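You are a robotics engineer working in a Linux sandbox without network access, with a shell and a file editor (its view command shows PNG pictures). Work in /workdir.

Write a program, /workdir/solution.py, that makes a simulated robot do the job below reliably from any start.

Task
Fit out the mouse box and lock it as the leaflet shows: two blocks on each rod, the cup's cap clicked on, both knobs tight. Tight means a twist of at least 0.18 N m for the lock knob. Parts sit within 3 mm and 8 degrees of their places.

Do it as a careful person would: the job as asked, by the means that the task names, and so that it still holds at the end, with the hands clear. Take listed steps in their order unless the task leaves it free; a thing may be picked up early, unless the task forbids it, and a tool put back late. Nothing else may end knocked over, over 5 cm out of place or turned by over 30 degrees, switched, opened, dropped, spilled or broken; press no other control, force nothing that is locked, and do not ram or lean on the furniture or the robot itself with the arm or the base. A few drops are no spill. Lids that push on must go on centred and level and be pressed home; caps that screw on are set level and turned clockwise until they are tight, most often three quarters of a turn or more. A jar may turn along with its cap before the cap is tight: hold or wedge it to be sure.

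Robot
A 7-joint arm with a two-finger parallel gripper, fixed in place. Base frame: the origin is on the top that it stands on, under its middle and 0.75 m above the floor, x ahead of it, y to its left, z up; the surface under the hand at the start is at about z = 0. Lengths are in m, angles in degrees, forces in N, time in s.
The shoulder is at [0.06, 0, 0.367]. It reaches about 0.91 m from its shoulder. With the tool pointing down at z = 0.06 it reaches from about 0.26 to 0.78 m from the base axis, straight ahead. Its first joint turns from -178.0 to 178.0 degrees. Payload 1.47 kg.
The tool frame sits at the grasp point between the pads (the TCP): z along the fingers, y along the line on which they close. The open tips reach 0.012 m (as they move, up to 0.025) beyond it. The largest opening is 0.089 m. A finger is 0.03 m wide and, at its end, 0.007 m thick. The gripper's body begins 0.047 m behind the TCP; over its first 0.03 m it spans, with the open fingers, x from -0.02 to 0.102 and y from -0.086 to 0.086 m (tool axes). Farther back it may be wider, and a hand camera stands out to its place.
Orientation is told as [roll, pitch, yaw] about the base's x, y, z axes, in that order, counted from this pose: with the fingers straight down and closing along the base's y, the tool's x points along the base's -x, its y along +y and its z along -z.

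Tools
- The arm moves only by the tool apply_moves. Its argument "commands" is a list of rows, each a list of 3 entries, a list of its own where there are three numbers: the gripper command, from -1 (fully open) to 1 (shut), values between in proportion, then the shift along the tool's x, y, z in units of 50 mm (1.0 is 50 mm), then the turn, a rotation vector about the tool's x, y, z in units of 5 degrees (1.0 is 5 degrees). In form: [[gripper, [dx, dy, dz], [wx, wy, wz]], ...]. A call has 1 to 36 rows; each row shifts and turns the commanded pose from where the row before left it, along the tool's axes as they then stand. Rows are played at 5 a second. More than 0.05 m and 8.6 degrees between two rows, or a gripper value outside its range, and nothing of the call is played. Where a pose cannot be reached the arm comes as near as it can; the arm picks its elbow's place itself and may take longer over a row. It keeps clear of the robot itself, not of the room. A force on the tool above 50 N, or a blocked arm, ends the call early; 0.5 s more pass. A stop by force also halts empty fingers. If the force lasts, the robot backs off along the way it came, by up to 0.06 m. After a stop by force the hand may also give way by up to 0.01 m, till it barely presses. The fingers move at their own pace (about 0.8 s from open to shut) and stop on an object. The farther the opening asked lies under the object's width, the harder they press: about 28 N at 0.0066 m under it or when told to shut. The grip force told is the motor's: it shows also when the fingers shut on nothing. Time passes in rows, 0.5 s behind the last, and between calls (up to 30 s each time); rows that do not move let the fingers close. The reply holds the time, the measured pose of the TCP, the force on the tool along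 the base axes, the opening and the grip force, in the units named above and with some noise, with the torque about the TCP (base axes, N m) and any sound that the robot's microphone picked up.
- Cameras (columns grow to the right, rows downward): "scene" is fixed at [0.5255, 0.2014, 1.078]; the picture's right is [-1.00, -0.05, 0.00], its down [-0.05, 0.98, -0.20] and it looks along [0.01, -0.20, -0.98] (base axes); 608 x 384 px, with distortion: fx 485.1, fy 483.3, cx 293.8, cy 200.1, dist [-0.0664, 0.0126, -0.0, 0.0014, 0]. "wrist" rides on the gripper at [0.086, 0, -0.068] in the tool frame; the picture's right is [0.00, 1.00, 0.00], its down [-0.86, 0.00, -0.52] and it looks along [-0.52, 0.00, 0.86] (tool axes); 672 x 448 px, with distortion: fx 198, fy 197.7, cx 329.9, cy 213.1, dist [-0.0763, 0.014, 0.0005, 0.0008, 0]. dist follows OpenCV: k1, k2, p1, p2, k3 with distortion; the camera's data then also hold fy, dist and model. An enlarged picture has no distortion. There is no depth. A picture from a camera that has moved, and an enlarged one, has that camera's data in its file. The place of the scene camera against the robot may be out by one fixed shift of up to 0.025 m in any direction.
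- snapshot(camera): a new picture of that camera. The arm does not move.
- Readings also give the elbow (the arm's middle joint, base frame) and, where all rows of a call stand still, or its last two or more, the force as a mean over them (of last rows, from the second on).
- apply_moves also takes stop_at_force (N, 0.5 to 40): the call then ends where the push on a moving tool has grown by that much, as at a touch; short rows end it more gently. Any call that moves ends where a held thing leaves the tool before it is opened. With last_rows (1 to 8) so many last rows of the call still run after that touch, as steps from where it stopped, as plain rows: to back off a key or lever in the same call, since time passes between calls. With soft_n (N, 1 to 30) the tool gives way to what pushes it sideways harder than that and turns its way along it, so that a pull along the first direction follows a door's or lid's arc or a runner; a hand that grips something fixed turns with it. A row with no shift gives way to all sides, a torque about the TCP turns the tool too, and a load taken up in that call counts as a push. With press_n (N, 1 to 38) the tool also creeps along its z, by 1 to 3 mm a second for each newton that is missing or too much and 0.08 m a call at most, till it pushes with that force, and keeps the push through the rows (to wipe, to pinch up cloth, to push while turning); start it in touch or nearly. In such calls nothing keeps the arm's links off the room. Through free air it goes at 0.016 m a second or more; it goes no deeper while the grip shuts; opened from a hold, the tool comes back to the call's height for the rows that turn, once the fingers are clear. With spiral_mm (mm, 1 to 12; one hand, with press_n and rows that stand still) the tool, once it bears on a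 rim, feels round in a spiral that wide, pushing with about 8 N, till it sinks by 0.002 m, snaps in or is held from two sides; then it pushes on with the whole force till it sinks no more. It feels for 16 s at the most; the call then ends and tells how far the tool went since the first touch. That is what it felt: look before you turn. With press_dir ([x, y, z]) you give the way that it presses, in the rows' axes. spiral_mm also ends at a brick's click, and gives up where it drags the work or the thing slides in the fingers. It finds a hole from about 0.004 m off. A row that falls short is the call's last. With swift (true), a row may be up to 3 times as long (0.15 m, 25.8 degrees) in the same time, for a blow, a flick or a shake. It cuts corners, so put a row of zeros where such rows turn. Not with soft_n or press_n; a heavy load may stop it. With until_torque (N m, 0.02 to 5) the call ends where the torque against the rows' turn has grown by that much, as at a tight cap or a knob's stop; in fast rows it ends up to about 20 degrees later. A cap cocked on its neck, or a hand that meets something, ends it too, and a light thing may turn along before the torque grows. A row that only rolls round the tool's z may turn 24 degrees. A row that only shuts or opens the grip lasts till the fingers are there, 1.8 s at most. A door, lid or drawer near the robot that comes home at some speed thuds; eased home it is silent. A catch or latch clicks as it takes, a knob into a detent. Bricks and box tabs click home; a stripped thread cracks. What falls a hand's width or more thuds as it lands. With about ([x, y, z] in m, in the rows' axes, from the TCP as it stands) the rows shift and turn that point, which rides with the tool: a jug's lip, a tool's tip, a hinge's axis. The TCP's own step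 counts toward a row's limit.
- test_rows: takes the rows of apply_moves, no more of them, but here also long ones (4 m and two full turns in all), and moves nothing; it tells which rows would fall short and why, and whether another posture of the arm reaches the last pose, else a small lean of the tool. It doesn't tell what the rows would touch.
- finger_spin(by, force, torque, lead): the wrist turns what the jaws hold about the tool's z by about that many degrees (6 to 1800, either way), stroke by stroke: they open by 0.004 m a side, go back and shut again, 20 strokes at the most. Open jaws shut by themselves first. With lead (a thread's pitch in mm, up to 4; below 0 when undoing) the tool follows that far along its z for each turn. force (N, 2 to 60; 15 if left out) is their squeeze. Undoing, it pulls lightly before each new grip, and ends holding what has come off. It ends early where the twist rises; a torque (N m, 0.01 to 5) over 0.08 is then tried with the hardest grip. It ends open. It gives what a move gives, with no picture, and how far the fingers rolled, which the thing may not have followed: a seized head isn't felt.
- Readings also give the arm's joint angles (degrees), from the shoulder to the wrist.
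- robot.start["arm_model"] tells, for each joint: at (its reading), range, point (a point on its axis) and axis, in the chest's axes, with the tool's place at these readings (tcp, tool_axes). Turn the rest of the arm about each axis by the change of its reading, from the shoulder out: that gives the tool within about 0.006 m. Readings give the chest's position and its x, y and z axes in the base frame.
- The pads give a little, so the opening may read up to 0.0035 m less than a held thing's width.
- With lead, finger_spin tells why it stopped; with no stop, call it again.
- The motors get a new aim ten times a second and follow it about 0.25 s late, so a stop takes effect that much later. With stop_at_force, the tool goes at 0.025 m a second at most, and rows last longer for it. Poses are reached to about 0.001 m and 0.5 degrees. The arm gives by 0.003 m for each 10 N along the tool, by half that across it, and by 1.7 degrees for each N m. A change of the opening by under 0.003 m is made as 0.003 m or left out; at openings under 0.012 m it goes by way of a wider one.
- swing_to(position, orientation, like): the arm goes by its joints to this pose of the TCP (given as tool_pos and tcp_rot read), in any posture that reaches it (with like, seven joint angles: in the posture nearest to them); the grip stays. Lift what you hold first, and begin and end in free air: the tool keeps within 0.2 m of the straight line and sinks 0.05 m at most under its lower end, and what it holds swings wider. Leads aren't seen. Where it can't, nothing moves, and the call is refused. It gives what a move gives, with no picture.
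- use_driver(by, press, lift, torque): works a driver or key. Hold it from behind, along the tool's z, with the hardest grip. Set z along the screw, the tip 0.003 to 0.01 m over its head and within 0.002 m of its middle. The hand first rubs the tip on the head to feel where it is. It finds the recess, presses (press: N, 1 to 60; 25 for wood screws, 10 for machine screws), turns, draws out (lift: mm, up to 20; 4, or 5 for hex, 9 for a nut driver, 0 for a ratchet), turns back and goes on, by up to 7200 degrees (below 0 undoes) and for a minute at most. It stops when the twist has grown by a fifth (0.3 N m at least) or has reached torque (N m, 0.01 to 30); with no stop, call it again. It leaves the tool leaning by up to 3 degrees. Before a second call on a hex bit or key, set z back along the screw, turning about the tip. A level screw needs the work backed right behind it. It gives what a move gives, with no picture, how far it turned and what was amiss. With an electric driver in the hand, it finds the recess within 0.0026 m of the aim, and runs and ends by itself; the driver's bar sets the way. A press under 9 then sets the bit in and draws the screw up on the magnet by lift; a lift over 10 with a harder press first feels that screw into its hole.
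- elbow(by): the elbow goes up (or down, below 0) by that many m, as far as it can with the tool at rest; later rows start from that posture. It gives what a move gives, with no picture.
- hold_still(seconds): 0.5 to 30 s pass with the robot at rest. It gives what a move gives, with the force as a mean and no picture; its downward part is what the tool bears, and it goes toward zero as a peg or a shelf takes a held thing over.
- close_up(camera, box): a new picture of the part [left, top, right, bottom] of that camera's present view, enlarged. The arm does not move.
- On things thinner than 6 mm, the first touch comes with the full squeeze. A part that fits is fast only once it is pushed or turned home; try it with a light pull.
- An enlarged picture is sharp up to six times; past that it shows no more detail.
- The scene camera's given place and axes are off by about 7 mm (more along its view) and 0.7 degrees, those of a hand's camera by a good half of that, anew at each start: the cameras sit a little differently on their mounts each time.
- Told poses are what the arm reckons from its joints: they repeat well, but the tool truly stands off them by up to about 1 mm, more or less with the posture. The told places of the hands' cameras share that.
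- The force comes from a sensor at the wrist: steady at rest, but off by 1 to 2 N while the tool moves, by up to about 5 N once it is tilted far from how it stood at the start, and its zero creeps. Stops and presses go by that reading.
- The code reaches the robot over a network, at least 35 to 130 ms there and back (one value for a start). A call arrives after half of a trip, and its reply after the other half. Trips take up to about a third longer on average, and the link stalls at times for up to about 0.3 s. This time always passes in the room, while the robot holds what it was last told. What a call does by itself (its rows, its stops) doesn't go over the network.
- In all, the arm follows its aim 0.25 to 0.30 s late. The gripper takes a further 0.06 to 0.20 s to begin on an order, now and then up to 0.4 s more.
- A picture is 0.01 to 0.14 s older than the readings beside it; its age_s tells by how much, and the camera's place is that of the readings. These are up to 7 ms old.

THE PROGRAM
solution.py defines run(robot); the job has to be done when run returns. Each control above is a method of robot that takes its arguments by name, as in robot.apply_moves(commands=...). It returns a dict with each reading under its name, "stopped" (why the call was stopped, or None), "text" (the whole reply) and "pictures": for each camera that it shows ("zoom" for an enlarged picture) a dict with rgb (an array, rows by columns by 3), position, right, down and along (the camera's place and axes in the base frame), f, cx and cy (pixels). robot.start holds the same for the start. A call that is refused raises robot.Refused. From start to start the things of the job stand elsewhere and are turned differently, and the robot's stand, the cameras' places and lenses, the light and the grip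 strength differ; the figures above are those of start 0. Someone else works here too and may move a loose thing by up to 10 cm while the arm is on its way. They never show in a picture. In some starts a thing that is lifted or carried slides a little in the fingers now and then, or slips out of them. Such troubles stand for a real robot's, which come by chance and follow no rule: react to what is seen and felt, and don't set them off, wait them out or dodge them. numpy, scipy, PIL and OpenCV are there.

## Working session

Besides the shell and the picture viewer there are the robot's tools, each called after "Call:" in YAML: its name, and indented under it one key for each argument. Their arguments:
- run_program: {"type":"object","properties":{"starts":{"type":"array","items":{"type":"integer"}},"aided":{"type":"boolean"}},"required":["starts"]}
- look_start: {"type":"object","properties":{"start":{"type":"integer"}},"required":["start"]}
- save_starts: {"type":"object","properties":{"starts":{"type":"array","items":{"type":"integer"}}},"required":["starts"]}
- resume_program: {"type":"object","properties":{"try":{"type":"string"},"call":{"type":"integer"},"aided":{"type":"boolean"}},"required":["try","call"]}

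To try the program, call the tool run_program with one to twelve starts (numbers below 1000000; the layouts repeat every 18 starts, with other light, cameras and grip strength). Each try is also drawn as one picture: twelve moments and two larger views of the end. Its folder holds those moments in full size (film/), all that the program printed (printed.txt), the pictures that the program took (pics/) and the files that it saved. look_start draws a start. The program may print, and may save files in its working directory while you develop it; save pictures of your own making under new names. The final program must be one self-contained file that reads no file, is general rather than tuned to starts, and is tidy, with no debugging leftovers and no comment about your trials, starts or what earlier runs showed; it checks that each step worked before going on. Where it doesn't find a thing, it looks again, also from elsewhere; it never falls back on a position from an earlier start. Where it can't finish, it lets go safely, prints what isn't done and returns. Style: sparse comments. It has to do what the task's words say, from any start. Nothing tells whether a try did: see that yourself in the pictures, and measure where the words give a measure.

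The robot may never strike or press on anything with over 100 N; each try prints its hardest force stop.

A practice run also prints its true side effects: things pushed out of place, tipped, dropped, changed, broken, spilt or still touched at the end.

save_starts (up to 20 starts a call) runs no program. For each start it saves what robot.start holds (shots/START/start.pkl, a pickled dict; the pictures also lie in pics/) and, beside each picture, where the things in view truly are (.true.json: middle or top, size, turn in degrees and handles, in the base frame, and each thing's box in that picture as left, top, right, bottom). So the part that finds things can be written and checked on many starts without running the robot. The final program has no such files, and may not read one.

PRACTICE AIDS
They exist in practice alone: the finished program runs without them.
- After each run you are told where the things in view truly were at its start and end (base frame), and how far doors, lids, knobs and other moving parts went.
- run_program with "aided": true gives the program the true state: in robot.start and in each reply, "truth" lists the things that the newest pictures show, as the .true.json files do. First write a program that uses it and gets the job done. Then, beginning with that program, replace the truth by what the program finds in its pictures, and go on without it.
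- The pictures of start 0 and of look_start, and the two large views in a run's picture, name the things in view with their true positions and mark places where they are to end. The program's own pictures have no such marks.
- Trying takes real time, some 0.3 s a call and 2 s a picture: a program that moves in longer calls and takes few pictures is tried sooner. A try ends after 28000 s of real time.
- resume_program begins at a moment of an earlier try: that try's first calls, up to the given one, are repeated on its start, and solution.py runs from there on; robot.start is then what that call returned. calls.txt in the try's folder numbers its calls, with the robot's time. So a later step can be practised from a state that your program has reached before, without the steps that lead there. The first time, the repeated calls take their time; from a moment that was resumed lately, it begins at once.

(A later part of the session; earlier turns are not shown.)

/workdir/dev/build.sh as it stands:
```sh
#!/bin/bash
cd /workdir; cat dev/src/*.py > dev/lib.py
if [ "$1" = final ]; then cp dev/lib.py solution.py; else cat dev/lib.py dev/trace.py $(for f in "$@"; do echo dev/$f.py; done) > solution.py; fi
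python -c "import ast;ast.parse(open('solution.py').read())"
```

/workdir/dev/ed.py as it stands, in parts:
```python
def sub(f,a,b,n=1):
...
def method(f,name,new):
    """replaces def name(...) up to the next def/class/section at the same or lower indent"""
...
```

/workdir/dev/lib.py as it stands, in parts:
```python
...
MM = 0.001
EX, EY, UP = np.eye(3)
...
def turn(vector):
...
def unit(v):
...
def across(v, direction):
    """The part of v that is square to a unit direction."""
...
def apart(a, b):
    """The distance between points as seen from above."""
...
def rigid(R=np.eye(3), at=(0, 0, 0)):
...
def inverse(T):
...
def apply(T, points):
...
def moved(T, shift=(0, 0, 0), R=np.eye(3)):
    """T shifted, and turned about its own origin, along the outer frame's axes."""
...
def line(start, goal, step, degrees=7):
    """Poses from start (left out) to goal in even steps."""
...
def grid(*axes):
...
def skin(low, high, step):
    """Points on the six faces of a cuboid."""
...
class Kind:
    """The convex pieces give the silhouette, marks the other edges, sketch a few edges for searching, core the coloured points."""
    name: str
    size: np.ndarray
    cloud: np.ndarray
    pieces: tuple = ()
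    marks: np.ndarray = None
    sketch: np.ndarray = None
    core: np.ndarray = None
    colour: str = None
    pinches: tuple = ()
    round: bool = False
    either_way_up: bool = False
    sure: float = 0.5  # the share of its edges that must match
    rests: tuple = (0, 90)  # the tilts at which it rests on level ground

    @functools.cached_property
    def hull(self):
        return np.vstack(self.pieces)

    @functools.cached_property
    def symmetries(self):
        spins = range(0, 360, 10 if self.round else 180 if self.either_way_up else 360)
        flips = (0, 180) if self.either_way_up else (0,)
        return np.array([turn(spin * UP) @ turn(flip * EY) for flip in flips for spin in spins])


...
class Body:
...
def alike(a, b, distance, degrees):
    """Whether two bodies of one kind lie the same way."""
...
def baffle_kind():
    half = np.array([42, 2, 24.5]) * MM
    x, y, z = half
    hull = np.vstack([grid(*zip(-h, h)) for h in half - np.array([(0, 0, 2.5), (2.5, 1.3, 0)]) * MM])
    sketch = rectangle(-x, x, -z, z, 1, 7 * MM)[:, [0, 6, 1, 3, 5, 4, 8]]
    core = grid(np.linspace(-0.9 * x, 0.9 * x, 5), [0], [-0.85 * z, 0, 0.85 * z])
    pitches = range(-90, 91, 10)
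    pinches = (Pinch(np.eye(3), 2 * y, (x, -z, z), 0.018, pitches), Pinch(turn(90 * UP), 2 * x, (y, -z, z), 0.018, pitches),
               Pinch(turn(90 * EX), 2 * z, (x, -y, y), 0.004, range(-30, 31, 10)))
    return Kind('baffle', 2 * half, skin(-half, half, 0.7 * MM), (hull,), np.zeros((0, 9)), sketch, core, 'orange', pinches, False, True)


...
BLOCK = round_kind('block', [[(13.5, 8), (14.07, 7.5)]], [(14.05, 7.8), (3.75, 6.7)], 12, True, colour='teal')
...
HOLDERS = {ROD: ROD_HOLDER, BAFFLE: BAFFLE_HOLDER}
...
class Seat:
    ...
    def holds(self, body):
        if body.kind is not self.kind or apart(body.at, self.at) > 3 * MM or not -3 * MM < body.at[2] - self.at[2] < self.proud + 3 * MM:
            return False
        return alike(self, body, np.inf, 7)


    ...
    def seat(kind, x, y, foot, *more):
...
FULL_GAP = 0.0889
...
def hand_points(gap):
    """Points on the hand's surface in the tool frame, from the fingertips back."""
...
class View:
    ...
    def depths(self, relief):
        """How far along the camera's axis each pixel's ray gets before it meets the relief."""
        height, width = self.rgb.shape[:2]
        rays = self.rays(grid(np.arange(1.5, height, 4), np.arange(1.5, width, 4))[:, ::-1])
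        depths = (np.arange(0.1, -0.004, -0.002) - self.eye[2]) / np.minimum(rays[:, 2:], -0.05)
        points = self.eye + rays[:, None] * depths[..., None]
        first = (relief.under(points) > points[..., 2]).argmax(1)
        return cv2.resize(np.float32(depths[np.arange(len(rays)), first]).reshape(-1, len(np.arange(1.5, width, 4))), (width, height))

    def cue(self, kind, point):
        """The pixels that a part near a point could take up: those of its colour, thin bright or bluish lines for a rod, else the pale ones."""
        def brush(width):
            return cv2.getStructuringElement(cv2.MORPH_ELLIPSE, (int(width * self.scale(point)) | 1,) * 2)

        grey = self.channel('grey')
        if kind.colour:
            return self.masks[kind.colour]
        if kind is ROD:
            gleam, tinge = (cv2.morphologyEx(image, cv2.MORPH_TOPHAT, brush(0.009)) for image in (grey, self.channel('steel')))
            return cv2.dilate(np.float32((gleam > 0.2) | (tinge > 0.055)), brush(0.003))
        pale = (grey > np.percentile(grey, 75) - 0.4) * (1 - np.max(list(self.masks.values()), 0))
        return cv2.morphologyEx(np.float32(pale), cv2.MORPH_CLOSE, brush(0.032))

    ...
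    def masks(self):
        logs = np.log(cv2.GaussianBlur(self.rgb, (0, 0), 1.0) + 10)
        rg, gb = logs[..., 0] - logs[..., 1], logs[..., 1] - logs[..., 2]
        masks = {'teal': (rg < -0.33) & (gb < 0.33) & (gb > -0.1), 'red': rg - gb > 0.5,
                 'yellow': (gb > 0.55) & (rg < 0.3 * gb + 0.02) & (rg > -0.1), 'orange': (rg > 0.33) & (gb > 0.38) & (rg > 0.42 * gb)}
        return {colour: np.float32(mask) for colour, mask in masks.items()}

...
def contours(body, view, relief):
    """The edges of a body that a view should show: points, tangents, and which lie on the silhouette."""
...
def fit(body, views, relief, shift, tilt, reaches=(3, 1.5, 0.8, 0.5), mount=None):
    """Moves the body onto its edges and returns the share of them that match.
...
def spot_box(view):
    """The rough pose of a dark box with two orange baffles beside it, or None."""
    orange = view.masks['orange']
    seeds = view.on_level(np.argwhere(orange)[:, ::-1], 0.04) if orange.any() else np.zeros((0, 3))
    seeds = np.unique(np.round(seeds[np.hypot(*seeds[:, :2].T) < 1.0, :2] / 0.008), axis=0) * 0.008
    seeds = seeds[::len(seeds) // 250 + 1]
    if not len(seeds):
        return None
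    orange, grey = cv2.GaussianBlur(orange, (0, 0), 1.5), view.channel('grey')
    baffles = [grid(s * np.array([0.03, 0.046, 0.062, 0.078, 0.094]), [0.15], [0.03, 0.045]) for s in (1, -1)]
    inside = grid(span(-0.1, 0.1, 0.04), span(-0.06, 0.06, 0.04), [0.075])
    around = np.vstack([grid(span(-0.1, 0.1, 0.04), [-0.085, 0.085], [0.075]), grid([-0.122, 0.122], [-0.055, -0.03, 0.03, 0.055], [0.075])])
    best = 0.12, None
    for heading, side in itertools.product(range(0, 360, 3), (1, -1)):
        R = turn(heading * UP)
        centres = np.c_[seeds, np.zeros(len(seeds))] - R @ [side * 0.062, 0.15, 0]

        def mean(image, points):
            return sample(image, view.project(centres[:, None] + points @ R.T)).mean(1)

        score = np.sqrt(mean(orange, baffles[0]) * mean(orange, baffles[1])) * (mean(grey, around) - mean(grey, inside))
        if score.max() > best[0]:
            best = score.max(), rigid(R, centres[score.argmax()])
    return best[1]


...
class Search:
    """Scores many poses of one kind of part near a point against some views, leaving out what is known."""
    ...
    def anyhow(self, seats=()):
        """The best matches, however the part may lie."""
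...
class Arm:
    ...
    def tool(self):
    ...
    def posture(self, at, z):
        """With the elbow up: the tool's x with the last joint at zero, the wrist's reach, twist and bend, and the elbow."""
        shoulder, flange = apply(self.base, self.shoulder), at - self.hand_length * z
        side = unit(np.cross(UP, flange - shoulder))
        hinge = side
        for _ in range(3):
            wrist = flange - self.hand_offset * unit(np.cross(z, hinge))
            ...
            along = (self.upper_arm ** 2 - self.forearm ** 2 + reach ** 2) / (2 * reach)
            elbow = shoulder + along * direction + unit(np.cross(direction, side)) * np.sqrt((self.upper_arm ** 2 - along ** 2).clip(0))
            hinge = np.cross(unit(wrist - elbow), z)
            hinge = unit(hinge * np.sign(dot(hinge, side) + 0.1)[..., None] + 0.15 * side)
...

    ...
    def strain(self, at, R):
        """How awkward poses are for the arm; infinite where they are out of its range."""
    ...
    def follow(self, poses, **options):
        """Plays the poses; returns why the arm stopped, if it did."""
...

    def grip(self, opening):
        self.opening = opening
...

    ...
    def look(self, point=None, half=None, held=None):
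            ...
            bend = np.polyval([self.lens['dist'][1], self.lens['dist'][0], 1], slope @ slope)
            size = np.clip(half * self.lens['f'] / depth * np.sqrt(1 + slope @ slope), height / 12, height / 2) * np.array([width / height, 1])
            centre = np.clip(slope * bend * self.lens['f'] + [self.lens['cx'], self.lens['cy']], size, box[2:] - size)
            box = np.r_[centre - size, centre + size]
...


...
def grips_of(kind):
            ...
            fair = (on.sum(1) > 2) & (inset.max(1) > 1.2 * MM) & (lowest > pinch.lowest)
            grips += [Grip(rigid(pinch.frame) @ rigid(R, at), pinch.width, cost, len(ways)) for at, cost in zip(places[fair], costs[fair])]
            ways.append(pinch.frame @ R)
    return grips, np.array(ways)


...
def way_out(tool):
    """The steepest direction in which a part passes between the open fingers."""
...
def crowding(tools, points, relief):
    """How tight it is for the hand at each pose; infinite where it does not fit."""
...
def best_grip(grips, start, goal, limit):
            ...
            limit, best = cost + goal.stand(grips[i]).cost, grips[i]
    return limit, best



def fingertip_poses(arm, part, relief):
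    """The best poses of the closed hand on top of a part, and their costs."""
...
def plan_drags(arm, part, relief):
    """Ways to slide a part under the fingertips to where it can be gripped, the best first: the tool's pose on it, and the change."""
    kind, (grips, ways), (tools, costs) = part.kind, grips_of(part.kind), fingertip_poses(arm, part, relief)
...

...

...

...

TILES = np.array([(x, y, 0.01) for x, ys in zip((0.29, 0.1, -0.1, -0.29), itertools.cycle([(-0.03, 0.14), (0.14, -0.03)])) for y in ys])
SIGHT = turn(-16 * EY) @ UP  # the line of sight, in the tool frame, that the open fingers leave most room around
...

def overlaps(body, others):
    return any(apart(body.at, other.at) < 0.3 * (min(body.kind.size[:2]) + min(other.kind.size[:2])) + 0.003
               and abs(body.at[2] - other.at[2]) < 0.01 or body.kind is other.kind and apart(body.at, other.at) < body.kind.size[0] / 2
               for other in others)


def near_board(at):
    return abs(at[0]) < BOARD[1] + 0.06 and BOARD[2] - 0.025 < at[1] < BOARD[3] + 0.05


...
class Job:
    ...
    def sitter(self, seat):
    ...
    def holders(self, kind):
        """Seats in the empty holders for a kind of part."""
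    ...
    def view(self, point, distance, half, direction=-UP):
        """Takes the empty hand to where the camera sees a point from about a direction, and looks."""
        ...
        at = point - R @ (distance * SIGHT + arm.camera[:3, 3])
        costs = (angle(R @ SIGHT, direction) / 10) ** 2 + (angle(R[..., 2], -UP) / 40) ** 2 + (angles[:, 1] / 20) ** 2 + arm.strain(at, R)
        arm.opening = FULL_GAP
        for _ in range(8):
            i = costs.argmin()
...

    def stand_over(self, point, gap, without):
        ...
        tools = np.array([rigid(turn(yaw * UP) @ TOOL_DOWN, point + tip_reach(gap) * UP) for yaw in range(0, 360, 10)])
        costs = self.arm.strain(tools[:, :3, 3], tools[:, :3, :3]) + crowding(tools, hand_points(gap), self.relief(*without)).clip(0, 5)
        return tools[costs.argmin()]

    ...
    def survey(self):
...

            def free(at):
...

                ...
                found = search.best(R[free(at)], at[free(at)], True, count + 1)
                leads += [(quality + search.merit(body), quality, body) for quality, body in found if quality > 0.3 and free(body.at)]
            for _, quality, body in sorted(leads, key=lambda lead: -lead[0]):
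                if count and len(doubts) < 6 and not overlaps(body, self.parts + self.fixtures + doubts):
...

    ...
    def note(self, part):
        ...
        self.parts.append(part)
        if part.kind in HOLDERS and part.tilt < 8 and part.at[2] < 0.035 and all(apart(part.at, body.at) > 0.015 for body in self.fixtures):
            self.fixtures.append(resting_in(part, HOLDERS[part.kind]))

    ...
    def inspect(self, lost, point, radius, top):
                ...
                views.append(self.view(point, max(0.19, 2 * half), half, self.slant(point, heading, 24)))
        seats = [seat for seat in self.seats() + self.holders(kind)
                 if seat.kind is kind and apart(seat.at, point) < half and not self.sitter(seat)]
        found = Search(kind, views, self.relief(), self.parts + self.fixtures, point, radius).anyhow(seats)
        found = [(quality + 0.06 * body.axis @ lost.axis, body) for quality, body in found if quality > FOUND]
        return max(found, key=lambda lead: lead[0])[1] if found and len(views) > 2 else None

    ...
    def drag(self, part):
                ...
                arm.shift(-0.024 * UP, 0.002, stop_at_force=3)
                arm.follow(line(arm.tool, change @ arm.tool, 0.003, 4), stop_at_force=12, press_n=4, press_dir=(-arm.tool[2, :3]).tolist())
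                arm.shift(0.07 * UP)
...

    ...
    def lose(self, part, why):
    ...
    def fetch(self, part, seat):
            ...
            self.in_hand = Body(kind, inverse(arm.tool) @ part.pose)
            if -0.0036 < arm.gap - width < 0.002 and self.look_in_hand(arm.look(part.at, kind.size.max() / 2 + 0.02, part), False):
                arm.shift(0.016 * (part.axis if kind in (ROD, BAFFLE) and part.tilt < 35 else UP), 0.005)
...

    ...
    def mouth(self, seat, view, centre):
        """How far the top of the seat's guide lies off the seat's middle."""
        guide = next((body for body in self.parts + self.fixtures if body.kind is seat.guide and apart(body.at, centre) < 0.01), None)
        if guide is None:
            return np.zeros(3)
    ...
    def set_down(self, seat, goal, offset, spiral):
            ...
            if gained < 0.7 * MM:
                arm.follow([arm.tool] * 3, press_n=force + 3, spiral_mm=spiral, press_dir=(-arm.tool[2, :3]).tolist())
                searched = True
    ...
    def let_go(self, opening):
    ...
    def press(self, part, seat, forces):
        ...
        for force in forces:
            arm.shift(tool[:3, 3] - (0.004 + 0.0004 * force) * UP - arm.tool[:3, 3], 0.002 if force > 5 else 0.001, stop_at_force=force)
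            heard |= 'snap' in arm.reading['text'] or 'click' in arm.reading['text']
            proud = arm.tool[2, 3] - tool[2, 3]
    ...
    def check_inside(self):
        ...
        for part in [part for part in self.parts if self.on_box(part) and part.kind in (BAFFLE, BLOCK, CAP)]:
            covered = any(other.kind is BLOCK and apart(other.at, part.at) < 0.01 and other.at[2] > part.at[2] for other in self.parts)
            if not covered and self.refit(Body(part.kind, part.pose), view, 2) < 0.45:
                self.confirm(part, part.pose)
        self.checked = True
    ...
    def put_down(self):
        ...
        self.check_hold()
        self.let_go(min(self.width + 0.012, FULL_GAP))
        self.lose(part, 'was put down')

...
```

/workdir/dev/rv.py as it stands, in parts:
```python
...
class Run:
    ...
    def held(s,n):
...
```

```bash
cd /workdir; export OMP_NUM_THREADS=1 OPENBLAS_NUM_THREADS=1; python - <<'E'
import sys; sys.path.insert(0,'dev')
from ed import *
sub('20',"""    return Kind('baffle', 2 * half, skin(-half, half, 0.7 * MM), (hull,), np.zeros((0, 9)), sketch, core, 'orange', pinches, False, True)""",
"""    return Kind('baffle', 2 * half, skin(-half, half, 0.7 * MM), (hull,), np.zeros((0, 9)), sketch, core, 'orange', pinches,
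                either_way_up=True)""")
sub('20',"""        if body.kind is not self.kind or apart(body.at, self.at) > 3 * MM or not -3 * MM < body.at[2] - self.at[2] < self.proud + 3 * MM:
            return False
        return alike(self, body, np.inf, 7)""","""        near = apart(body.at, self.at) <= 3 * MM and -3 * MM < body.at[2] - self.at[2] < self.proud + 3 * MM
        return body.kind is self.kind and near and alike(self, body, np.inf, 7)""")
sub('20','''    """The convex pieces give the silhouette, marks the other edges, sketch a few edges for searching, core the coloured points."""''',
'''    """A model: convex pieces for the silhouette, marks for other edges, and a sketch and coloured core for searching."""''')
sub('30',"""        rays = self.rays(grid(np.arange(1.5, height, 4), np.arange(1.5, width, 4))[:, ::-1])
""","""        rows, columns = np.arange(1.5, height, 4), np.arange(1.5, width, 4)
        rays = self.rays(grid(rows, columns)[:, ::-1])
""")
sub('30',".reshape(-1, len(np.arange(1.5, width, 4))), (width, height))",".reshape(len(rows), -1), (width, height))")
sub('30','''"""The pixels that a part near a point could take up: those of its colour, thin bright or bluish lines for a rod, else the pale ones."""''','''"""The pixels that a part could take up: those of its colour, thin gleams for a rod, else the pale ones."""''')
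sub('30',"""(rg > -0.1), 'orange': (rg""","""(rg > -0.1),
                 'orange': (rg""")
sub('30',"""[0.075]), grid([-0.122, 0.122]""","""[0.075]),
                        grid([-0.122, 0.122]""")
sub('40',"""            elbow = shoulder + along * direction + unit(np.cross(direction, side)) * np.sqrt((self.upper_arm ** 2 - along ** 2).clip(0))
""","""            rise = np.sqrt((self.upper_arm ** 2 - along ** 2).clip(0))
            elbow = shoulder + along * direction + rise * unit(np.cross(direction, side))
""")
sub('40',"""            size = np.clip(half * self.lens['f'] / depth * np.sqrt(1 + slope @ slope), height / 12, height / 2) * np.array([width / height, 1])
""","""            reach = half * self.lens['f'] / depth * np.sqrt(1 + slope @ slope)
            size = np.clip(reach, height / 12, height / 2) * np.array([width / height, 1])
""")
sub('40',"""    def grip(self, opening):""","""    def bear_down(self, poses, force, **options):
        \"\"\"Plays the poses while pushing straight down.\"\"\"
        return self.follow(poses, press_n=force, press_dir=(-self.tool[2, :3]).tolist(), **options)

    def grip(self, opening):""")
sub('60',"arm.follow(line(arm.tool, change @ arm.tool, 0.003, 4), stop_at_force=12, press_n=4, press_dir=(-arm.tool[2, :3]).tolist())","arm.bear_down(line(arm.tool, change @ arm.tool, 0.003, 4), 4, stop_at_force=12)")
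sub('60',"arm.follow([arm.tool] * 3, press_n=force + 3, spiral_mm=spiral, press_dir=(-arm.tool[2, :3]).tolist())","arm.bear_down([arm.tool] * 3, force + 3, spiral_mm=spiral)")
sub('50',"""cost, len(ways)) for at, cost in zip(places[fair], costs[fair])]""","""cost, len(ways))
                      for at, cost in zip(places[fair], costs[fair])]""")
sub('50','''"""Ways to slide a part under the fingertips to where it can be gripped, the best first: the tool's pose on it, and the change."""''','''"""Ways to slide a part to where it can be gripped, the best first: the tool's pose on it, and the change."""''')
sub('50',"    return limit, best\n\n\n\n","    return limit, best\n\n\n")
sub('60',"""TILES = np.array([(x, y, 0.01) for x, ys in zip((0.29, 0.1, -0.1, -0.29), itertools.cycle([(-0.03, 0.14), (0.14, -0.03)])) for y in ys])""",
"""TILES = np.array([(x, y, 0.01) for i, x in enumerate((0.29, 0.1, -0.1, -0.29)) for y in (-0.03, 0.14)[::(-1) ** i]])""")
method('60','overlaps','''
def overlaps(body, others):
    def meets(other):
        distance, widths = apart(body.at, other.at), min(body.kind.size[:2]) + min(other.kind.size[:2])
        beside = distance < 0.3 * widths + 0.003 and abs(body.at[2] - other.at[2]) < 0.01
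        return beside or body.kind is other.kind and distance < body.kind.size[0] / 2

    return any(map(meets, others))
''')
sub('60',"""(angles[:, 1] / 20) ** 2 + arm.strain(at, R)
""","""(angles[:, 1] / 20) ** 2
        costs += arm.strain(at, R)
""")
sub('60',"""        costs = self.arm.strain(tools[:, :3, 3], tools[:, :3, :3]) + crowding(tools, hand_points(gap), self.relief(*without)).clip(0, 5)
        return tools[costs.argmin()]""","""        costs = crowding(tools, hand_points(gap), self.relief(*without)).clip(0, 5)
        return tools[np.argmin(costs + self.arm.strain(tools[:, :3, 3], tools[:, :3, :3]))]""")
sub('60',"""quality, body) for quality, body in found if quality > 0.3 and free(body.at)]""","""quality, body)
                          for quality, body in found if quality > 0.3 and free(body.at)]""")
sub('60',"""        if part.kind in HOLDERS and part.tilt < 8 and part.at[2] < 0.035 and all(apart(part.at, body.at) > 0.015 for body in self.fixtures):""",
"""        standing = part.kind in HOLDERS and part.tilt < 8 and part.at[2] < 0.035
        if standing and all(apart(part.at, body.at) > 0.015 for body in self.fixtures):""")
sub('60',"""        seats = [seat for seat in self.seats() + self.holders(kind)
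                 if seat.kind is kind and apart(seat.at, point) < half and not self.sitter(seat)]
        found = Search(kind, views, self.relief(), self.parts + self.fixtures, point, radius).anyhow(seats) if len(views) > 2 else []
""","""        if len(views) < 3:
            return 0, None
        seats = [seat for seat in self.seats() + self.holders(kind)
                 if seat.kind is kind and apart(seat.at, point) < half and not self.sitter(seat)]
        found = Search(kind, views, self.relief(), self.parts + self.fixtures, point, radius).anyhow(seats)
""")
method('60','look_in_hand','''
    def slid_poses(self, view, axes, thin):
        """Where the held part may have slid to in the fingers, each with how unlikely that is."""
        pose, pads = self.held.pose, apply(view.tool, 0.015 * UP)
        if thin:
            slides = np.outer(range(-18, 12, 2), way_out(view.tool))
        else:
            slides = grid(range(-12, 13, 4), [0], range(-12, 13, 3)) @ axes.T
            slides = slides[np.linalg.norm(slides, axis=1) < 14.5]
        return ([(0.06 + 0.002 * abs(slide[2]) + 0.008 * apart(slide, 0), moved(pose, slide * MM)) for slide in slides]
                + [(0.28, rigid(turn(by * axes[:, 1]), pads) @ moved(pose, -pads)) for by in (-14, -7, 7, 14)])

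    def look_in_hand(self, view, may_have_slid):
        """Measures the held part, which shifts as the fingers close; tells whether it was made out."""
        part, relief, side = self.held, self.relief(), view.tool[:3, 1]
        part.pose = view.tool @ self.in_hand.pose
        if len(contours(part, view, relief)[0]) < 20:
            return True
        thin = self.width < 0.01  # then its size does not tell its distance
        sight = unit(across(part.at - view.eye, side))
        axes, best = np.c_[sight, side, np.cross(sight, side)], (-1, part.pose)
        trials = [(0, part.pose)] + (self.slid_poses(view, axes, thin) if may_have_slid else [])
        for doubt, pose in sorted(trials, key=lambda trial: trial[0]):
            if best[0] < 0.95 - doubt:
                view.held = Body(part.kind, pose)
                shift = (0.3 if thin else 1.5 if doubt else 0.7, 1, 1)
                tilt = (3, 0.5, 3) if thin and doubt else (0.5, 1, 1.5) if doubt or not may_have_slid else 0.3
                reaches = (3, 2, 1.5, 1, 0.5) if thin and doubt else (2, 1.5, 1, 0.5)
                quality = fit(view.held, [view], relief, axes * shift, view.tool[:3, :3] * tilt, reaches) - doubt
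                best = max(best, (quality, view.held.pose), key=lambda result: result[0])
        view.held = part
        if best[0] < 0.65 * part.kind.sure:
            return False
        part.pose, self.in_hand.pose = best[1], inverse(view.tool) @ best[1]
        return True
''')
sub('60',"""        guide = next((body for body in self.parts + self.fixtures if body.kind is seat.guide and apart(body.at, centre) < 0.01), None)
""","""        bodies = self.parts + self.fixtures
        guide = next((body for body in bodies if body.kind is seat.guide and apart(body.at, centre) < 0.01), None)
""")
sub('60',"""            arm.shift(tool[:3, 3] - (0.004 + 0.0004 * force) * UP - arm.tool[:3, 3], 0.002 if force > 5 else 0.001, stop_at_force=force)
""","""            deepest = tool[:3, 3] - (0.004 + 0.0004 * force) * UP
            arm.shift(deepest - arm.tool[:3, 3], 0.002 if force > 5 else 0.001, stop_at_force=force)
""")
sub('60',"""            covered = any(other.kind is BLOCK and apart(other.at, part.at) < 0.01 and other.at[2] > part.at[2] for other in self.parts)
""","""            covered = any(other.kind is BLOCK and apart(other.at, part.at) < 0.01 and other.at[2] > part.at[2]
                          for other in self.parts)
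""")
sub('60',"""        self.let_go(min(self.width + 0.012, FULL_GAP))
        self.lose(part, 'was put down')""","""        self.let_go(min(self.width + 0.012, FULL_GAP))
        self.lose(part, 'was put down')""")
E
dev/build.sh drop; awk 'length>130' dev/lib.py | wc -l; python -m pyflakes dev/lib.py 2>&1 | head; python dev/t_inhand.py | tail -3; cat dev/drop.py | tail -16
```

```text
4
python3.13: No module named pyflakes
SLID 019_start39 296 baffle True slide [ 1. -1.  8.] err [-0.7  2.1 -1.5] tilt 0.5/2 q 0.74 0.3s
     019_start41 264 cap True slide [0. 0. 1.] err [-0.1  0.3 -2.8] tilt 0.5/0 q 0.96 0.2s
229 rms [1.   0.76 1.13]
Job.open_seats = lambda s: [seat for seat in _open(s) if _key(seat) not in _T.skip]
def _work(self):
    self.find_box(); self.survey()
    last, steps = None, 0
    while (seats := self.open_seats()):
        steps = steps + 1 if last == _key(seats[0]) else 1; last = _key(seats[0]); ok = steps < 12
        if ok:
            try: self.step(seats[0])
            except (Trouble, self.robot.Refused) as trouble: ok = self.recover(trouble)
        if not ok:
            print('GIVEN UP', last); _T.skip.add(last)
            if last[0] in ('rod', 'block'): _T.skip |= {_key(s) for s in self.seats() if s.kind is BLOCK and _key(s)[1] == last[1]}
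            if last[0] == 'cup': _T.skip.add(('cap', 0, 0))
            if last[0] == 'lid' or self.held: return
            self.checked = True
Job.work = _work
```

Call:
run_program:
  starts: [42,43,44,45,46,47]
  aided: true

```text
start 42: the program ran to its end; ended at 2712 s after 1508 calls; force stops 0; side effects: none; picture: runs/023_start42/film.png
truly, at the start (base frame, m): baffle middle [0.627, 0.015, 0.03], turned 180.0 degrees; bait block middle [0.38, -0.145, 0.013], turned 180.0 degrees; bait block middle [0.703, 0.024, 0.013], turned 13.0 degrees; baffle middle [0.503, 0.015, 0.03], turned 180.0 degrees; bait block middle [0.333, 0.069, 0.013], turned 19.0 degrees; bait block middle [0.318, -0.083, 0.013], turned 180.0 degrees; lure cup middle [0.544, 0.063, 0.018], turned 37.0 degrees; box lid middle [0.82, -0.1, 0.017], turned -90.0 degrees; lock knob middle [0.266, -0.169, 0.014], turned 124.0 degrees; lock knob middle [0.255, -0.083, 0.014], turned 180.0 degrees; vented cap middle [0.305, 0.005, 0.01], turned 180.0 degrees; leaflet middle [0.325, -0.37, 0.133], turned 180.0 degrees; mouse box middle [0.565, -0.135, 0.051], turned 180.0 degrees; mouse box kit board middle [0.565, -0.09, 0.01], turned 180.0 degrees; blue cold water paddle middle [0.648, -0.45, 0.2], turned to -0.0 degrees (shut 0.0, open 20.0); red hot water paddle middle [0.75, -0.454, 0.2], turned to -0.0 degrees (shut 0.0, open 20.0)
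truly, at the end (base frame, m): bait rod middle [0.386, -0.211, 0.043], turned -179.0 degrees; bait block middle [0.38, -0.146, 0.013], turned -179.0 degrees; bait block middle [0.703, 0.024, 0.013], turned 13.0 degrees; bait rod middle [0.325, -0.21, 0.029], turned 180.0 degrees; bait block middle [0.333, 0.069, 0.013], turned 19.0 degrees; bait block middle [0.318, -0.083, 0.013], turned 180.0 degrees; box lid middle [0.565, -0.135, 0.093], turned 180.0 degrees; lock knob middle [0.685, -0.135, 0.093], turned 133.0 degrees; lock knob middle [0.445, -0.135, 0.093], turned -101.0 degrees; mouse box middle [0.565, -0.135, 0.051], turned -180.0 degrees; mouse box kit board middle [0.565, -0.09, 0.01], turned 180.0 degrees; leaflet middle [0.325, -0.37, 0.133], turned 180.0 degrees; blue cold water paddle middle [0.648, -0.45, 0.2], turned to -0.0 degrees (shut 0.0, open 20.0); old toothbrush middle [0.09, -0.18, 0.008], turned -176.0 degrees; red hot water paddle middle [0.75, -0.454, 0.2], turned to -0.0 degrees (shut 0.0, open 20.0)
truly, parts that move: blue cold water paddle turns from 0 (shut) to 20 (open) degrees: -0 at the start, -0 to -0 on the way, -0 at the end; red hot water paddle turns from 0 (shut) to 20 (open) degrees: -0 at the start, -0 to -0 on the way, -0 at the end; spray bottle trigger turns from 0 (shut) to 20 (open) degrees: -0 at the start, -0 to -0 on the way, -0 at the end
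[91] INJECT baffle 0.73
[92] the baffle slipped out
[104] the baffle could not be gripped where it lay
[124] the baffle could not be gripped where it lay
[144] the baffle could not be gripped where it lay
[156] the baffle could not be gripped where it lay
[168] the baffle could not be gripped where it lay
[187] the baffle could not be gripped where it lay
[207] the baffle could not be gripped where it lay
[227] the baffle could not be gripped where it lay
[247] the baffle could not be gripped where it lay
[266] the baffle could not be gripped where it lay
[278] GIVEN UP ('baffle', -1, 0)
[289] INJECT rod 0.09
[290] the rod slipped out
[353] the rod could not be gripped where it lay
[403] the rod could not be gripped where it lay
[472] the rod could not be gripped where it lay
[492] the rod could not be gripped where it lay
[537] the rod could not be gripped where it lay
[567] the rod could not be gripped where it lay
[618] the rod could not be gripped where it lay
[660] the rod could not be gripped where it lay
[729] the rod could not be gripped where it lay
[790] the rod could not be gripped where it lay
[823] GIVEN UP ('rod', 1, 0)
[823] the rod could not be gripped where it lay
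[883] the rod could not be gripped where it lay
[933] the rod could not be gripped where it lay
[975] the rod could not be gripped where it lay
[1026] the rod could not be gripped where it lay
[1068] the rod could not be gripped where it lay
[1099] the rod could not be gripped where it lay
[1132] the rod could not be gripped where it lay
[1192] the rod could not be gripped where it lay
[1243] the rod could not be gripped where it lay
[1285] the rod could not be gripped where it lay
[1307] GIVEN UP ('rod', -1, 0)
[1372] INJECT lid 0.60
[1373] the lid slipped out
[1455] INJECT knob 0.59
[1456] the knob slipped out
[1508] The box is fitted out and locked.
calls 1508 pics 431 cpu 707 rss 451

start 43: the program ran to its end; ended at 2231 s after 1339 calls; force stops 1, the hardest at 54 N; side effects: mouse lid on the floor; picture: runs/023_start43/film.png
truly, at the start (base frame, m): baffle middle [0.627, 0.015, 0.03], turned 180.0 degrees; bait rod middle [0.38, -0.21, 0.029], turned 180.0 degrees; bait block middle [0.396, -0.083, 0.013], turned 129.0 degrees; bait block middle [0.478, -0.019, 0.013], turned 79.0 degrees; baffle middle [0.503, 0.015, 0.03], turned 180.0 degrees; bait rod middle [0.325, -0.21, 0.029], turned 180.0 degrees; bait block middle [0.318, -0.145, 0.013], turned 180.0 degrees; bait block middle [0.355, 0.028, 0.013], turned -128.0 degrees; lure cup middle [0.517, 0.056, 0.018], turned -52.0 degrees; box lid middle [0.82, -0.1, 0.017], turned -90.0 degrees; lock knob middle [0.25, -0.132, 0.014], turned -168.0 degrees; lock knob middle [0.255, -0.083, 0.014], turned 180.0 degrees; vented cap middle [0.295, -0.027, 0.01], turned -86.0 degrees; mouse box kit board middle [0.565, -0.09, 0.01], turned 180.0 degrees; mouse box middle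 [0.565, -0.135, 0.051], turned 180.0 degrees
truly, at the end (base frame, m): baffle middle [0.633, -0.124, 0.056], turned 0.0 degrees; bait rod middle [0.58, -0.133, 0.034], turned 92.0 degrees; bait block middle [0.397, -0.084, 0.013], turned 129.0 degrees; bait block middle [0.504, -0.167, 0.067], turned 78.0 degrees; baffle middle [0.504, -0.125, 0.056], turned -180.0 degrees; bait block middle [0.504, -0.166, 0.051], turned -88.0 degrees; bait block middle [0.356, 0.027, 0.013], turned -129.0 degrees; lure cup middle [0.416, -0.038, 0.018], turned -167.0 degrees; box lid middle [0.837, 0.632, -0.738], turned 97.0 degrees; lock knob middle [0.251, -0.133, 0.014], turned -168.0 degrees; lock knob middle [0.256, -0.084, 0.014], turned -180.0 degrees; vented cap middle [0.416, -0.038, 0.029], turned -177.0 degrees; red hot water paddle middle [0.75, -0.454, 0.2], turned to -0.0 degrees (shut 0.0, open 20.0); mouse box middle [0.568, -0.136, 0.051], turned -180.0 degrees; blue cold water paddle middle [0.648, -0.45, 0.2], turned to -0.0 degrees (shut 0.0, open 20.0); mouse box kit board middle [0.566, -0.091, 0.01], turned -180.0 degrees
truly, parts that move: blue cold water paddle turns from 0 (shut) to 20 (open) degrees: -0 at the start, -0 to -0 on the way, -0 at the end; red hot water paddle turns from 0 (shut) to 20 (open) degrees: -0 at the start, -0 to -0 on the way, -0 at the end; spray bottle trigger turns from 0 (shut) to 20 (open) degrees: -0 at the start, -0 to -0 on the way, -0 at the end
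[72] INJECT baffle 0.99
[73] the baffle slipped out
[101] the baffle was set down to be gripped anew
[155] no baffle is in sight
[239] INJECT rod 0.71
[240] the rod slipped out
[436] the rod was not found
[436] GIVEN UP ('rod', 1, 0)
[447] INJECT rod 0.98
[448] the rod slipped out
[557] INJECT cup 0.74
[558] the cup slipped out
[617] the cup does not go in
[623] the cup was set down to be gripped anew
[692] the cup is not where it was put
[755] the cup does not go in
[761] the cup was set down to be gripped anew
[825] the cup does not go in
[833] the cup was set down to be gripped anew
[897] the cup is not where it was put
[944] the cap is not where it was put
[977] the cap is not where it was put
[1010] the cap is not where it was put
[1032] the cap was not between the fingers
[1054] the cap was not between the fingers
[1111] the cap does not go in
[1119] the cap was set down to be gripped anew
[1148] the cap was set down to be gripped anew
[1221] the cap was not found
[1221] GIVEN UP ('cap', 0, 0)
[1272] the lid does not go in
[1273] the arm fell short: None
[1276] the lid was put down
[1337] the lid was not found
[1337] GIVEN UP ('lid', 0, 0)
[1339] Not done: knob, knob
calls 1339 pics 323 cpu 308 rss 443

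start 44: the program ran to its end; ended at 2408 s after 1275 calls; force stops 0; side effects: none; picture: runs/023_start44/film.png
truly, at the start (base frame, m): baffle middle [0.433, 0.454, 0.03], turned -135.0 degrees; bait rod middle [0.417, 0.12, 0.029], turned -135.0 degrees; bait block middle [0.208, 0.286, 0.013], turned 117.0 degrees; bait block middle [0.349, 0.186, 0.013], turned -21.0 degrees; baffle middle [0.345, 0.366, 0.03], turned -135.0 degrees; bait rod middle [0.378, 0.081, 0.029], turned -135.0 degrees; bait block middle [0.327, 0.122, 0.013], turned -135.0 degrees; bait block middle [0.269, 0.204, 0.013], turned -17.0 degrees; lure cup middle [0.26, 0.311, 0.018], turned -29.0 degrees; box lid middle [0.65, 0.509, 0.017], turned -45.0 degrees; lock knob middle [0.308, 0.069, 0.014], turned -102.0 degrees; lock knob middle [0.26, 0.109, 0.014], turned 122.0 degrees; vented cap middle [0.212, 0.219, 0.01], turned -135.0 degrees; mouse box middle [0.495, 0.304, 0.051], turned -135.0 degrees; mouse box kit board middle [0.463, 0.336, 0.01], turned -135.0 degrees; blue cold water paddle middle [0.776, 0.14, 0.2], turned to -0.0 degrees (shut 0.0, open 20.0)
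truly, at the end (base frame, m): baffle middle [0.345, 0.366, 0.03], turned -135.0 degrees; box lid middle [0.495, 0.303, 0.093], turned -135.0 degrees; lock knob middle [0.58, 0.389, 0.093], turned -85.0 degrees; lock knob middle [0.41, 0.219, 0.093], turned -82.0 degrees; mouse box middle [0.495, 0.304, 0.051], turned -135.0 degrees; mouse box kit board middle [0.463, 0.336, 0.01], turned -135.0 degrees; leaflet middle [0.491, -0.032, 0.133], turned -135.0 degrees; blue cold water paddle middle [0.776, 0.14, 0.2], turned to -0.0 degrees (shut 0.0, open 20.0); old toothbrush middle [0.191, -0.064, 0.008], turned -131.0 degrees; red hot water paddle middle [0.851, 0.21, 0.2], turned to -0.0 degrees (shut 0.0, open 20.0)
truly, parts that move: blue cold water paddle turns from 0 (shut) to 20 (open) degrees: -0 at the start, -0 to -0 on the way, -0 at the end; red hot water paddle turns from 0 (shut) to 20 (open) degrees: -0 at the start, -0 to -0 on the way, -0 at the end
[68] INJECT baffle 0.73
[69] the baffle slipped out
[89] the baffle could not be gripped where it lay
[109] the baffle could not be gripped where it lay
[129] the baffle could not be gripped where it lay
[149] the baffle could not be gripped where it lay
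[169] the baffle could not be gripped where it lay
[189] the baffle could not be gripped where it lay
[209] the baffle could not be gripped where it lay
[229] the baffle could not be gripped where it lay
[249] the baffle could not be gripped where it lay
[269] the baffle could not be gripped where it lay
[281] GIVEN UP ('baffle', 1, 0)
[289] the baffle could not be gripped where it lay
[309] the baffle could not be gripped where it lay
[329] the baffle could not be gripped where it lay
[349] the baffle could not be gripped where it lay
[369] the baffle could not be gripped where it lay
[389] the baffle could not be gripped where it lay
[409] the baffle could not be gripped where it lay
[429] the baffle could not be gripped where it lay
[449] the baffle could not be gripped where it lay
[469] the baffle could not be gripped where it lay
[489] the baffle could not be gripped where it lay
[501] GIVEN UP ('baffle', -1, 0)
[512] INJECT rod 0.78
[513] the rod slipped out
[553] INJECT rod 0.80
[554] the rod slipped out
[583] the rod was set down to be gripped anew
[603] the rod was not between the fingers
[633] the rod was not between the fingers
[663] the rod was not between the fingers
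[692] the rod was set down to be gripped anew
[765] INJECT block 0.43
[766] the block slipped out
[808] INJECT block 0.85
[809] the block slipped out
[837] the block was set down to be gripped anew
[871] the block is not where it was
[891] INJECT block 0.68
[892] the block slipped out
[913] the block could not be gripped where it lay
[942] the block was set down to be gripped anew
[971] the block was set down to be gripped anew
[1031] INJECT cap 0.45
[1032] the cap slipped out
[1085] INJECT lid 0.16
[1086] the lid slipped out
[1129] INJECT knob 1.00
[1130] the knob slipped out
[1193] INJECT knob 0.94
[1194] the knob slipped out
[1223] the knob was set down to be gripped anew
[1275] The box is fitted out and locked.
calls 1275 pics 266 cpu 513 rss 441

start 45: the program ran to its end; ended at 1584 s after 769 calls; force stops 0; side effects: none; picture: runs/023_start45/film.png
truly, at the start (base frame, m): baffle middle [0.433, 0.454, 0.03], turned -135.0 degrees; bait rod middle [0.417, 0.12, 0.029], turned -135.0 degrees; bait block middle [0.387, 0.159, 0.013], turned -127.0 degrees; bait block middle [0.223, 0.31, 0.013], turned 39.0 degrees; baffle middle [0.345, 0.366, 0.03], turned -135.0 degrees; bait rod middle [0.378, 0.081, 0.029], turned -135.0 degrees; bait block middle [0.322, 0.132, 0.013], turned -168.0 degrees; bait block middle [0.284, 0.166, 0.013], turned -135.0 degrees; lure cup middle [0.284, 0.245, 0.018], turned 138.0 degrees; box lid middle [0.662, 0.546, 0.017], turned -50.0 degrees; lock knob middle [0.281, 0.042, 0.014], turned -37.0 degrees; lock knob middle [0.239, 0.122, 0.014], turned -135.0 degrees; vented cap middle [0.212, 0.219, 0.01], turned -135.0 degrees; leaflet middle [0.491, -0.032, 0.133], turned -135.0 degrees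; blue cold water paddle middle [0.776, 0.14, 0.2], turned to -0.0 degrees (shut 0.0, open 20.0); grey and yellow cloth middle [0.704, -0.105, 0.011], its own corners [[0.694, 0.0, 0.003], [0.664, 0.039, 0.006], [0.762, -0.015, 0.003], [0.663, -0.019, 0.008]], 32% lying open
truly, at the end (base frame, m): bait block middle [0.322, 0.132, 0.013], turned -168.0 degrees; bait block middle [0.284, 0.166, 0.013], turned -135.0 degrees; box lid middle [0.495, 0.305, 0.093], turned -135.0 degrees; lock knob middle [0.41, 0.219, 0.093], turned 109.0 degrees; lock knob middle [0.58, 0.389, 0.093], turned 131.0 degrees; mouse box middle [0.495, 0.304, 0.051], turned -135.0 degrees; mouse box kit board middle [0.463, 0.336, 0.01], turned -135.0 degrees; leaflet middle [0.491, -0.032, 0.133], turned -135.0 degrees; blue cold water paddle middle [0.776, 0.14, 0.2], turned to -0.0 degrees (shut 0.0, open 20.0); old toothbrush middle [0.191, -0.064, 0.008], turned -131.0 degrees; red hot water paddle middle [0.851, 0.21, 0.2], turned to -0.0 degrees (shut 0.0, open 20.0)
truly, parts that move: blue cold water paddle turns from 0 (shut) to 20 (open) degrees: -0 at the start, -0 to -0 on the way, -0 at the end; spray bottle trigger turns from 0 (shut) to 20 (open) degrees: -0 at the start, -0 to -0 on the way, -0 at the end; red hot water paddle turns from 0 (shut) to 20 (open) degrees: -0 at the start, -0 to -0 on the way, -0 at the end
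[70] INJECT baffle 0.93
[71] the baffle slipped out
[89] the baffle could not be gripped where it lay
[110] the baffle was not between the fingers
[137] the baffle was set down to be gripped anew
[249] INJECT rod 0.64
[250] the rod slipped out
[279] the rod could not be gripped where it lay
[300] the rod could not be gripped where it lay
[329] the rod could not be gripped where it lay
[360] the rod could not be gripped where it lay
[381] the rod could not be gripped where it lay
[402] the rod could not be gripped where it lay
[432] the rod could not be gripped where it lay
[451] the rod could not be gripped where it lay
[472] the rod could not be gripped where it lay
[502] the rod could not be gripped where it lay
[514] GIVEN UP ('rod', -1, 0)
[644] INJECT knob 0.77
[645] the knob slipped out
[675] the knob was set down to be gripped anew
[769] The box is fitted out and locked.
calls 769 pics 158 cpu 270 rss 425

start 46: the program ran to its end; ended at 1264 s after 661 calls; force stops 0; side effects: none; picture: runs/023_start46/film.png
truly, at the start (base frame, m): baffle middle [0.433, 0.454, 0.03], turned -135.0 degrees; bait block middle [0.368, 0.435, 0.013], turned -148.0 degrees; bait block middle [0.267, 0.363, 0.013], turned 92.0 degrees; baffle middle [0.345, 0.366, 0.03], turned -135.0 degrees; bait rod middle [0.378, 0.081, 0.029], turned -135.0 degrees; bait block middle [0.293, 0.158, 0.013], turned -171.0 degrees; bait block middle [0.245, 0.307, 0.013], turned -82.0 degrees; lure cup middle [0.285, 0.248, 0.018], turned 144.0 degrees; box lid middle [0.67, 0.538, 0.017], turned -40.0 degrees; lock knob middle [0.273, 0.067, 0.014], turned -58.0 degrees; lock knob middle [0.239, 0.122, 0.014], turned -135.0 degrees; vented cap middle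 [0.237, 0.2, 0.01], turned 5.0 degrees; mouse box kit board middle [0.463, 0.336, 0.01], turned -135.0 degrees; mouse box middle [0.495, 0.304, 0.051], turned -135.0 degrees
truly, at the end (base frame, m): box lid middle [0.496, 0.305, 0.093], turned -135.0 degrees; lock knob middle [0.58, 0.389, 0.093], turned -23.0 degrees; lock knob middle [0.41, 0.22, 0.093], turned -172.0 degrees; mouse box middle [0.495, 0.304, 0.051], turned -135.0 degrees; mouse box kit board middle [0.463, 0.336, 0.01], turned -135.0 degrees; leaflet middle [0.491, -0.032, 0.133], turned -135.0 degrees; blue cold water paddle middle [0.776, 0.14, 0.2], turned to -0.0 degrees (shut 0.0, open 20.0); old toothbrush middle [0.191, -0.064, 0.008], turned -131.0 degrees; red hot water paddle middle [0.851, 0.21, 0.2], turned to -0.0 degrees (shut 0.0, open 20.0)
truly, parts that move: blue cold water paddle turns from 0 (shut) to 20 (open) degrees: -0 at the start, -0 to -0 on the way, -0 at the end; spray bottle trigger turns from 0 (shut) to 20 (open) degrees: -0 at the start, -0 to -0 on the way, -0 at the end; red hot water paddle turns from 0 (shut) to 20 (open) degrees: -0 at the start, -0 to -0 on the way, -0 at the end
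[68] INJECT baffle 0.95
[69] the baffle slipped out
[136] INJECT rod 0.90
[137] the rod slipped out
[208] INJECT block 1.00
[209] the block slipped out
[276] the block slipped out
[318] INJECT cup 0.41
[319] the cup slipped out
[349] the cup was set down to be gripped anew
[389] INJECT cap 0.57
[390] the cap slipped out
[419] the cap was set down to be gripped anew
[450] the cap was set down to be gripped anew
[480] the cap was set down to be gripped anew
[557] INJECT knob 0.85
[558] the knob slipped out
[661] The box is fitted out and locked.
calls 661 pics 136 cpu 115 rss 357

start 47: the program ran to its end; ended at 2904 s after 1701 calls; force stops 0; side effects: none; picture: runs/023_start47/film.png
truly, at the start (base frame, m): baffle middle [0.433, 0.454, 0.03], turned -135.0 degrees; bait rod middle [0.417, 0.12, 0.029], turned -135.0 degrees; bait block middle [0.311, 0.296, 0.013], turned 129.0 degrees; bait block middle [0.257, 0.263, 0.013], turned 134.0 degrees; baffle middle [0.345, 0.366, 0.03], turned -135.0 degrees; bait rod middle [0.378, 0.081, 0.029], turned -135.0 degrees; bait block middle [0.289, 0.226, 0.013], turned 77.0 degrees; bait block middle [0.316, 0.145, 0.013], turned -50.0 degrees; lure cup middle [0.353, 0.436, 0.018], turned 119.0 degrees; box lid middle [0.65, 0.509, 0.017], turned -45.0 degrees; lock knob middle [0.316, 0.076, 0.014], turned -47.0 degrees; lock knob middle [0.21, 0.083, 0.012], turned 159.0 degrees; vented cap middle [0.223, 0.201, 0.01], turned -56.0 degrees; mouse box kit board middle [0.463, 0.336, 0.01], turned -135.0 degrees; mouse box middle [0.495, 0.304, 0.051], turned -135.0 degrees
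truly, at the end (base frame, m): bait block middle [0.257, 0.263, 0.013], turned 134.0 degrees; bait rod middle [0.443, 0.057, 0.003], turned 134.0 degrees; bait block middle [0.316, 0.145, 0.013], turned -50.0 degrees; box lid middle [0.494, 0.305, 0.093], turned -135.0 degrees; lock knob middle [0.58, 0.39, 0.093], turned 101.0 degrees; lock knob middle [0.21, 0.083, 0.012], turned 159.0 degrees; mouse box middle [0.495, 0.305, 0.051], turned -135.0 degrees; mouse box kit board middle [0.463, 0.336, 0.01], turned -135.0 degrees; leaflet middle [0.492, -0.033, 0.133], turned -135.0 degrees; blue cold water paddle middle [0.776, 0.14, 0.2], turned to -0.0 degrees (shut 0.0, open 20.0); old toothbrush middle [0.191, -0.064, 0.008], turned -131.0 degrees; red hot water paddle middle [0.851, 0.21, 0.2], turned to -0.0 degrees (shut 0.0, open 20.0); drip tray grille middle [0.837, 0.155, 0.028], turned -137.0 degrees; grey and yellow cloth middle [0.704, -0.105, 0.011], its own corners [[0.694, 0.0, 0.003], [0.664, 0.039, 0.006], [0.762, -0.015, 0.003], [0.663, -0.019, 0.008]], 32% lying open; drip tray middle [0.837, 0.155, 0.019], turned -137.0 degrees
truly, parts that move: blue cold water paddle turns from 0 (shut) to 20 (open) degrees: -0 at the start, -0 to -0 on the way, -0 at the end; red hot water paddle turns from 0 (shut) to 20 (open) degrees: -0 at the start, -0 to -0 on the way, -0 at the end; spray bottle trigger turns from 0 (shut) to 20 (open) degrees: -0 at the start, -0 to -0 on the way, -0 at the end
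[70] INJECT baffle 0.69
[71] the baffle slipped out
[91] the baffle could not be gripped where it lay
[111] the baffle could not be gripped where it lay
[131] the baffle could not be gripped where it lay
[151] the baffle could not be gripped where it lay
[180] the baffle was set down to be gripped anew
[236] the baffle is not where it was put
[259] the baffle was not between the fingers
[278] INJECT baffle 0.61
[279] the baffle slipped out
[306] the baffle was set down to be gripped anew
[372] INJECT rod 0.73
[373] the rod slipped out
[411] the rod was set down to be gripped anew
[435] the rod slipped out
[468] the rod slipped out
[497] the rod was set down to be gripped anew
[536] the rod was set down to be gripped anew
[579] the rod was not between the fingers
[610] the rod was not between the fingers
[640] the rod was not between the fingers
[732] the rod was not between the fingers
[970] the rod could not be gripped where it lay
[1000] the rod could not be gripped where it lay
[1079] the rod was not between the fingers
[1109] the rod could not be gripped where it lay
[1199] the rod was not between the fingers
[1229] the rod could not be gripped where it lay
[1328] the rod was not between the fingers
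[1350] GIVEN UP ('rod', -1, 0)
[1399] the block is not where it was put
[1473] the block was not found
[1473] GIVEN UP ('block', 1, 4)
[1484] INJECT cup 0.07
[1485] the cup slipped out
[1527] INJECT cap 0.42
[1528] the cap slipped out
[1617] INJECT knob 0.53
[1618] the knob slipped out
[1672] no knob is in sight
, 2 * half), half, self.slant(point, heading, 24)))
                 ~~~~~~~~~^^^^^^^^^^^^^^^^^^^^^^^^^^^^^^^^^^^^^^^^^^^^^^^^^^^^^^^^^^^^^^^^^^
  File "solution.py", line 1490, in view
    self.go(goal)
    ~~~~~~~^^^^^^
  File "solution.py", line 1464, in go
    stopped = self.arm.follow(self.route(goal, in_hand=self.in_hand))
  File "solution.py", line 1112, in follow
    self.reading = self.robot.apply_moves(commands=rows[i:i + 36], **options)
                   ~~~~~~~~~~~~~~~~~~~~~~^^^^^^^^^^^^^^^^^^^^^^^^^^^^^^^^^^^^
  File "solution.py", line 2066, in call
    if _T.n > _T.cap: raise RuntimeError('call cap')
                      ^^^^^^^^^^^^^^^^^^^^^^^^^^^^^^
RuntimeError: call cap

calls 1701 pics 423 cpu 620 rss 446
```

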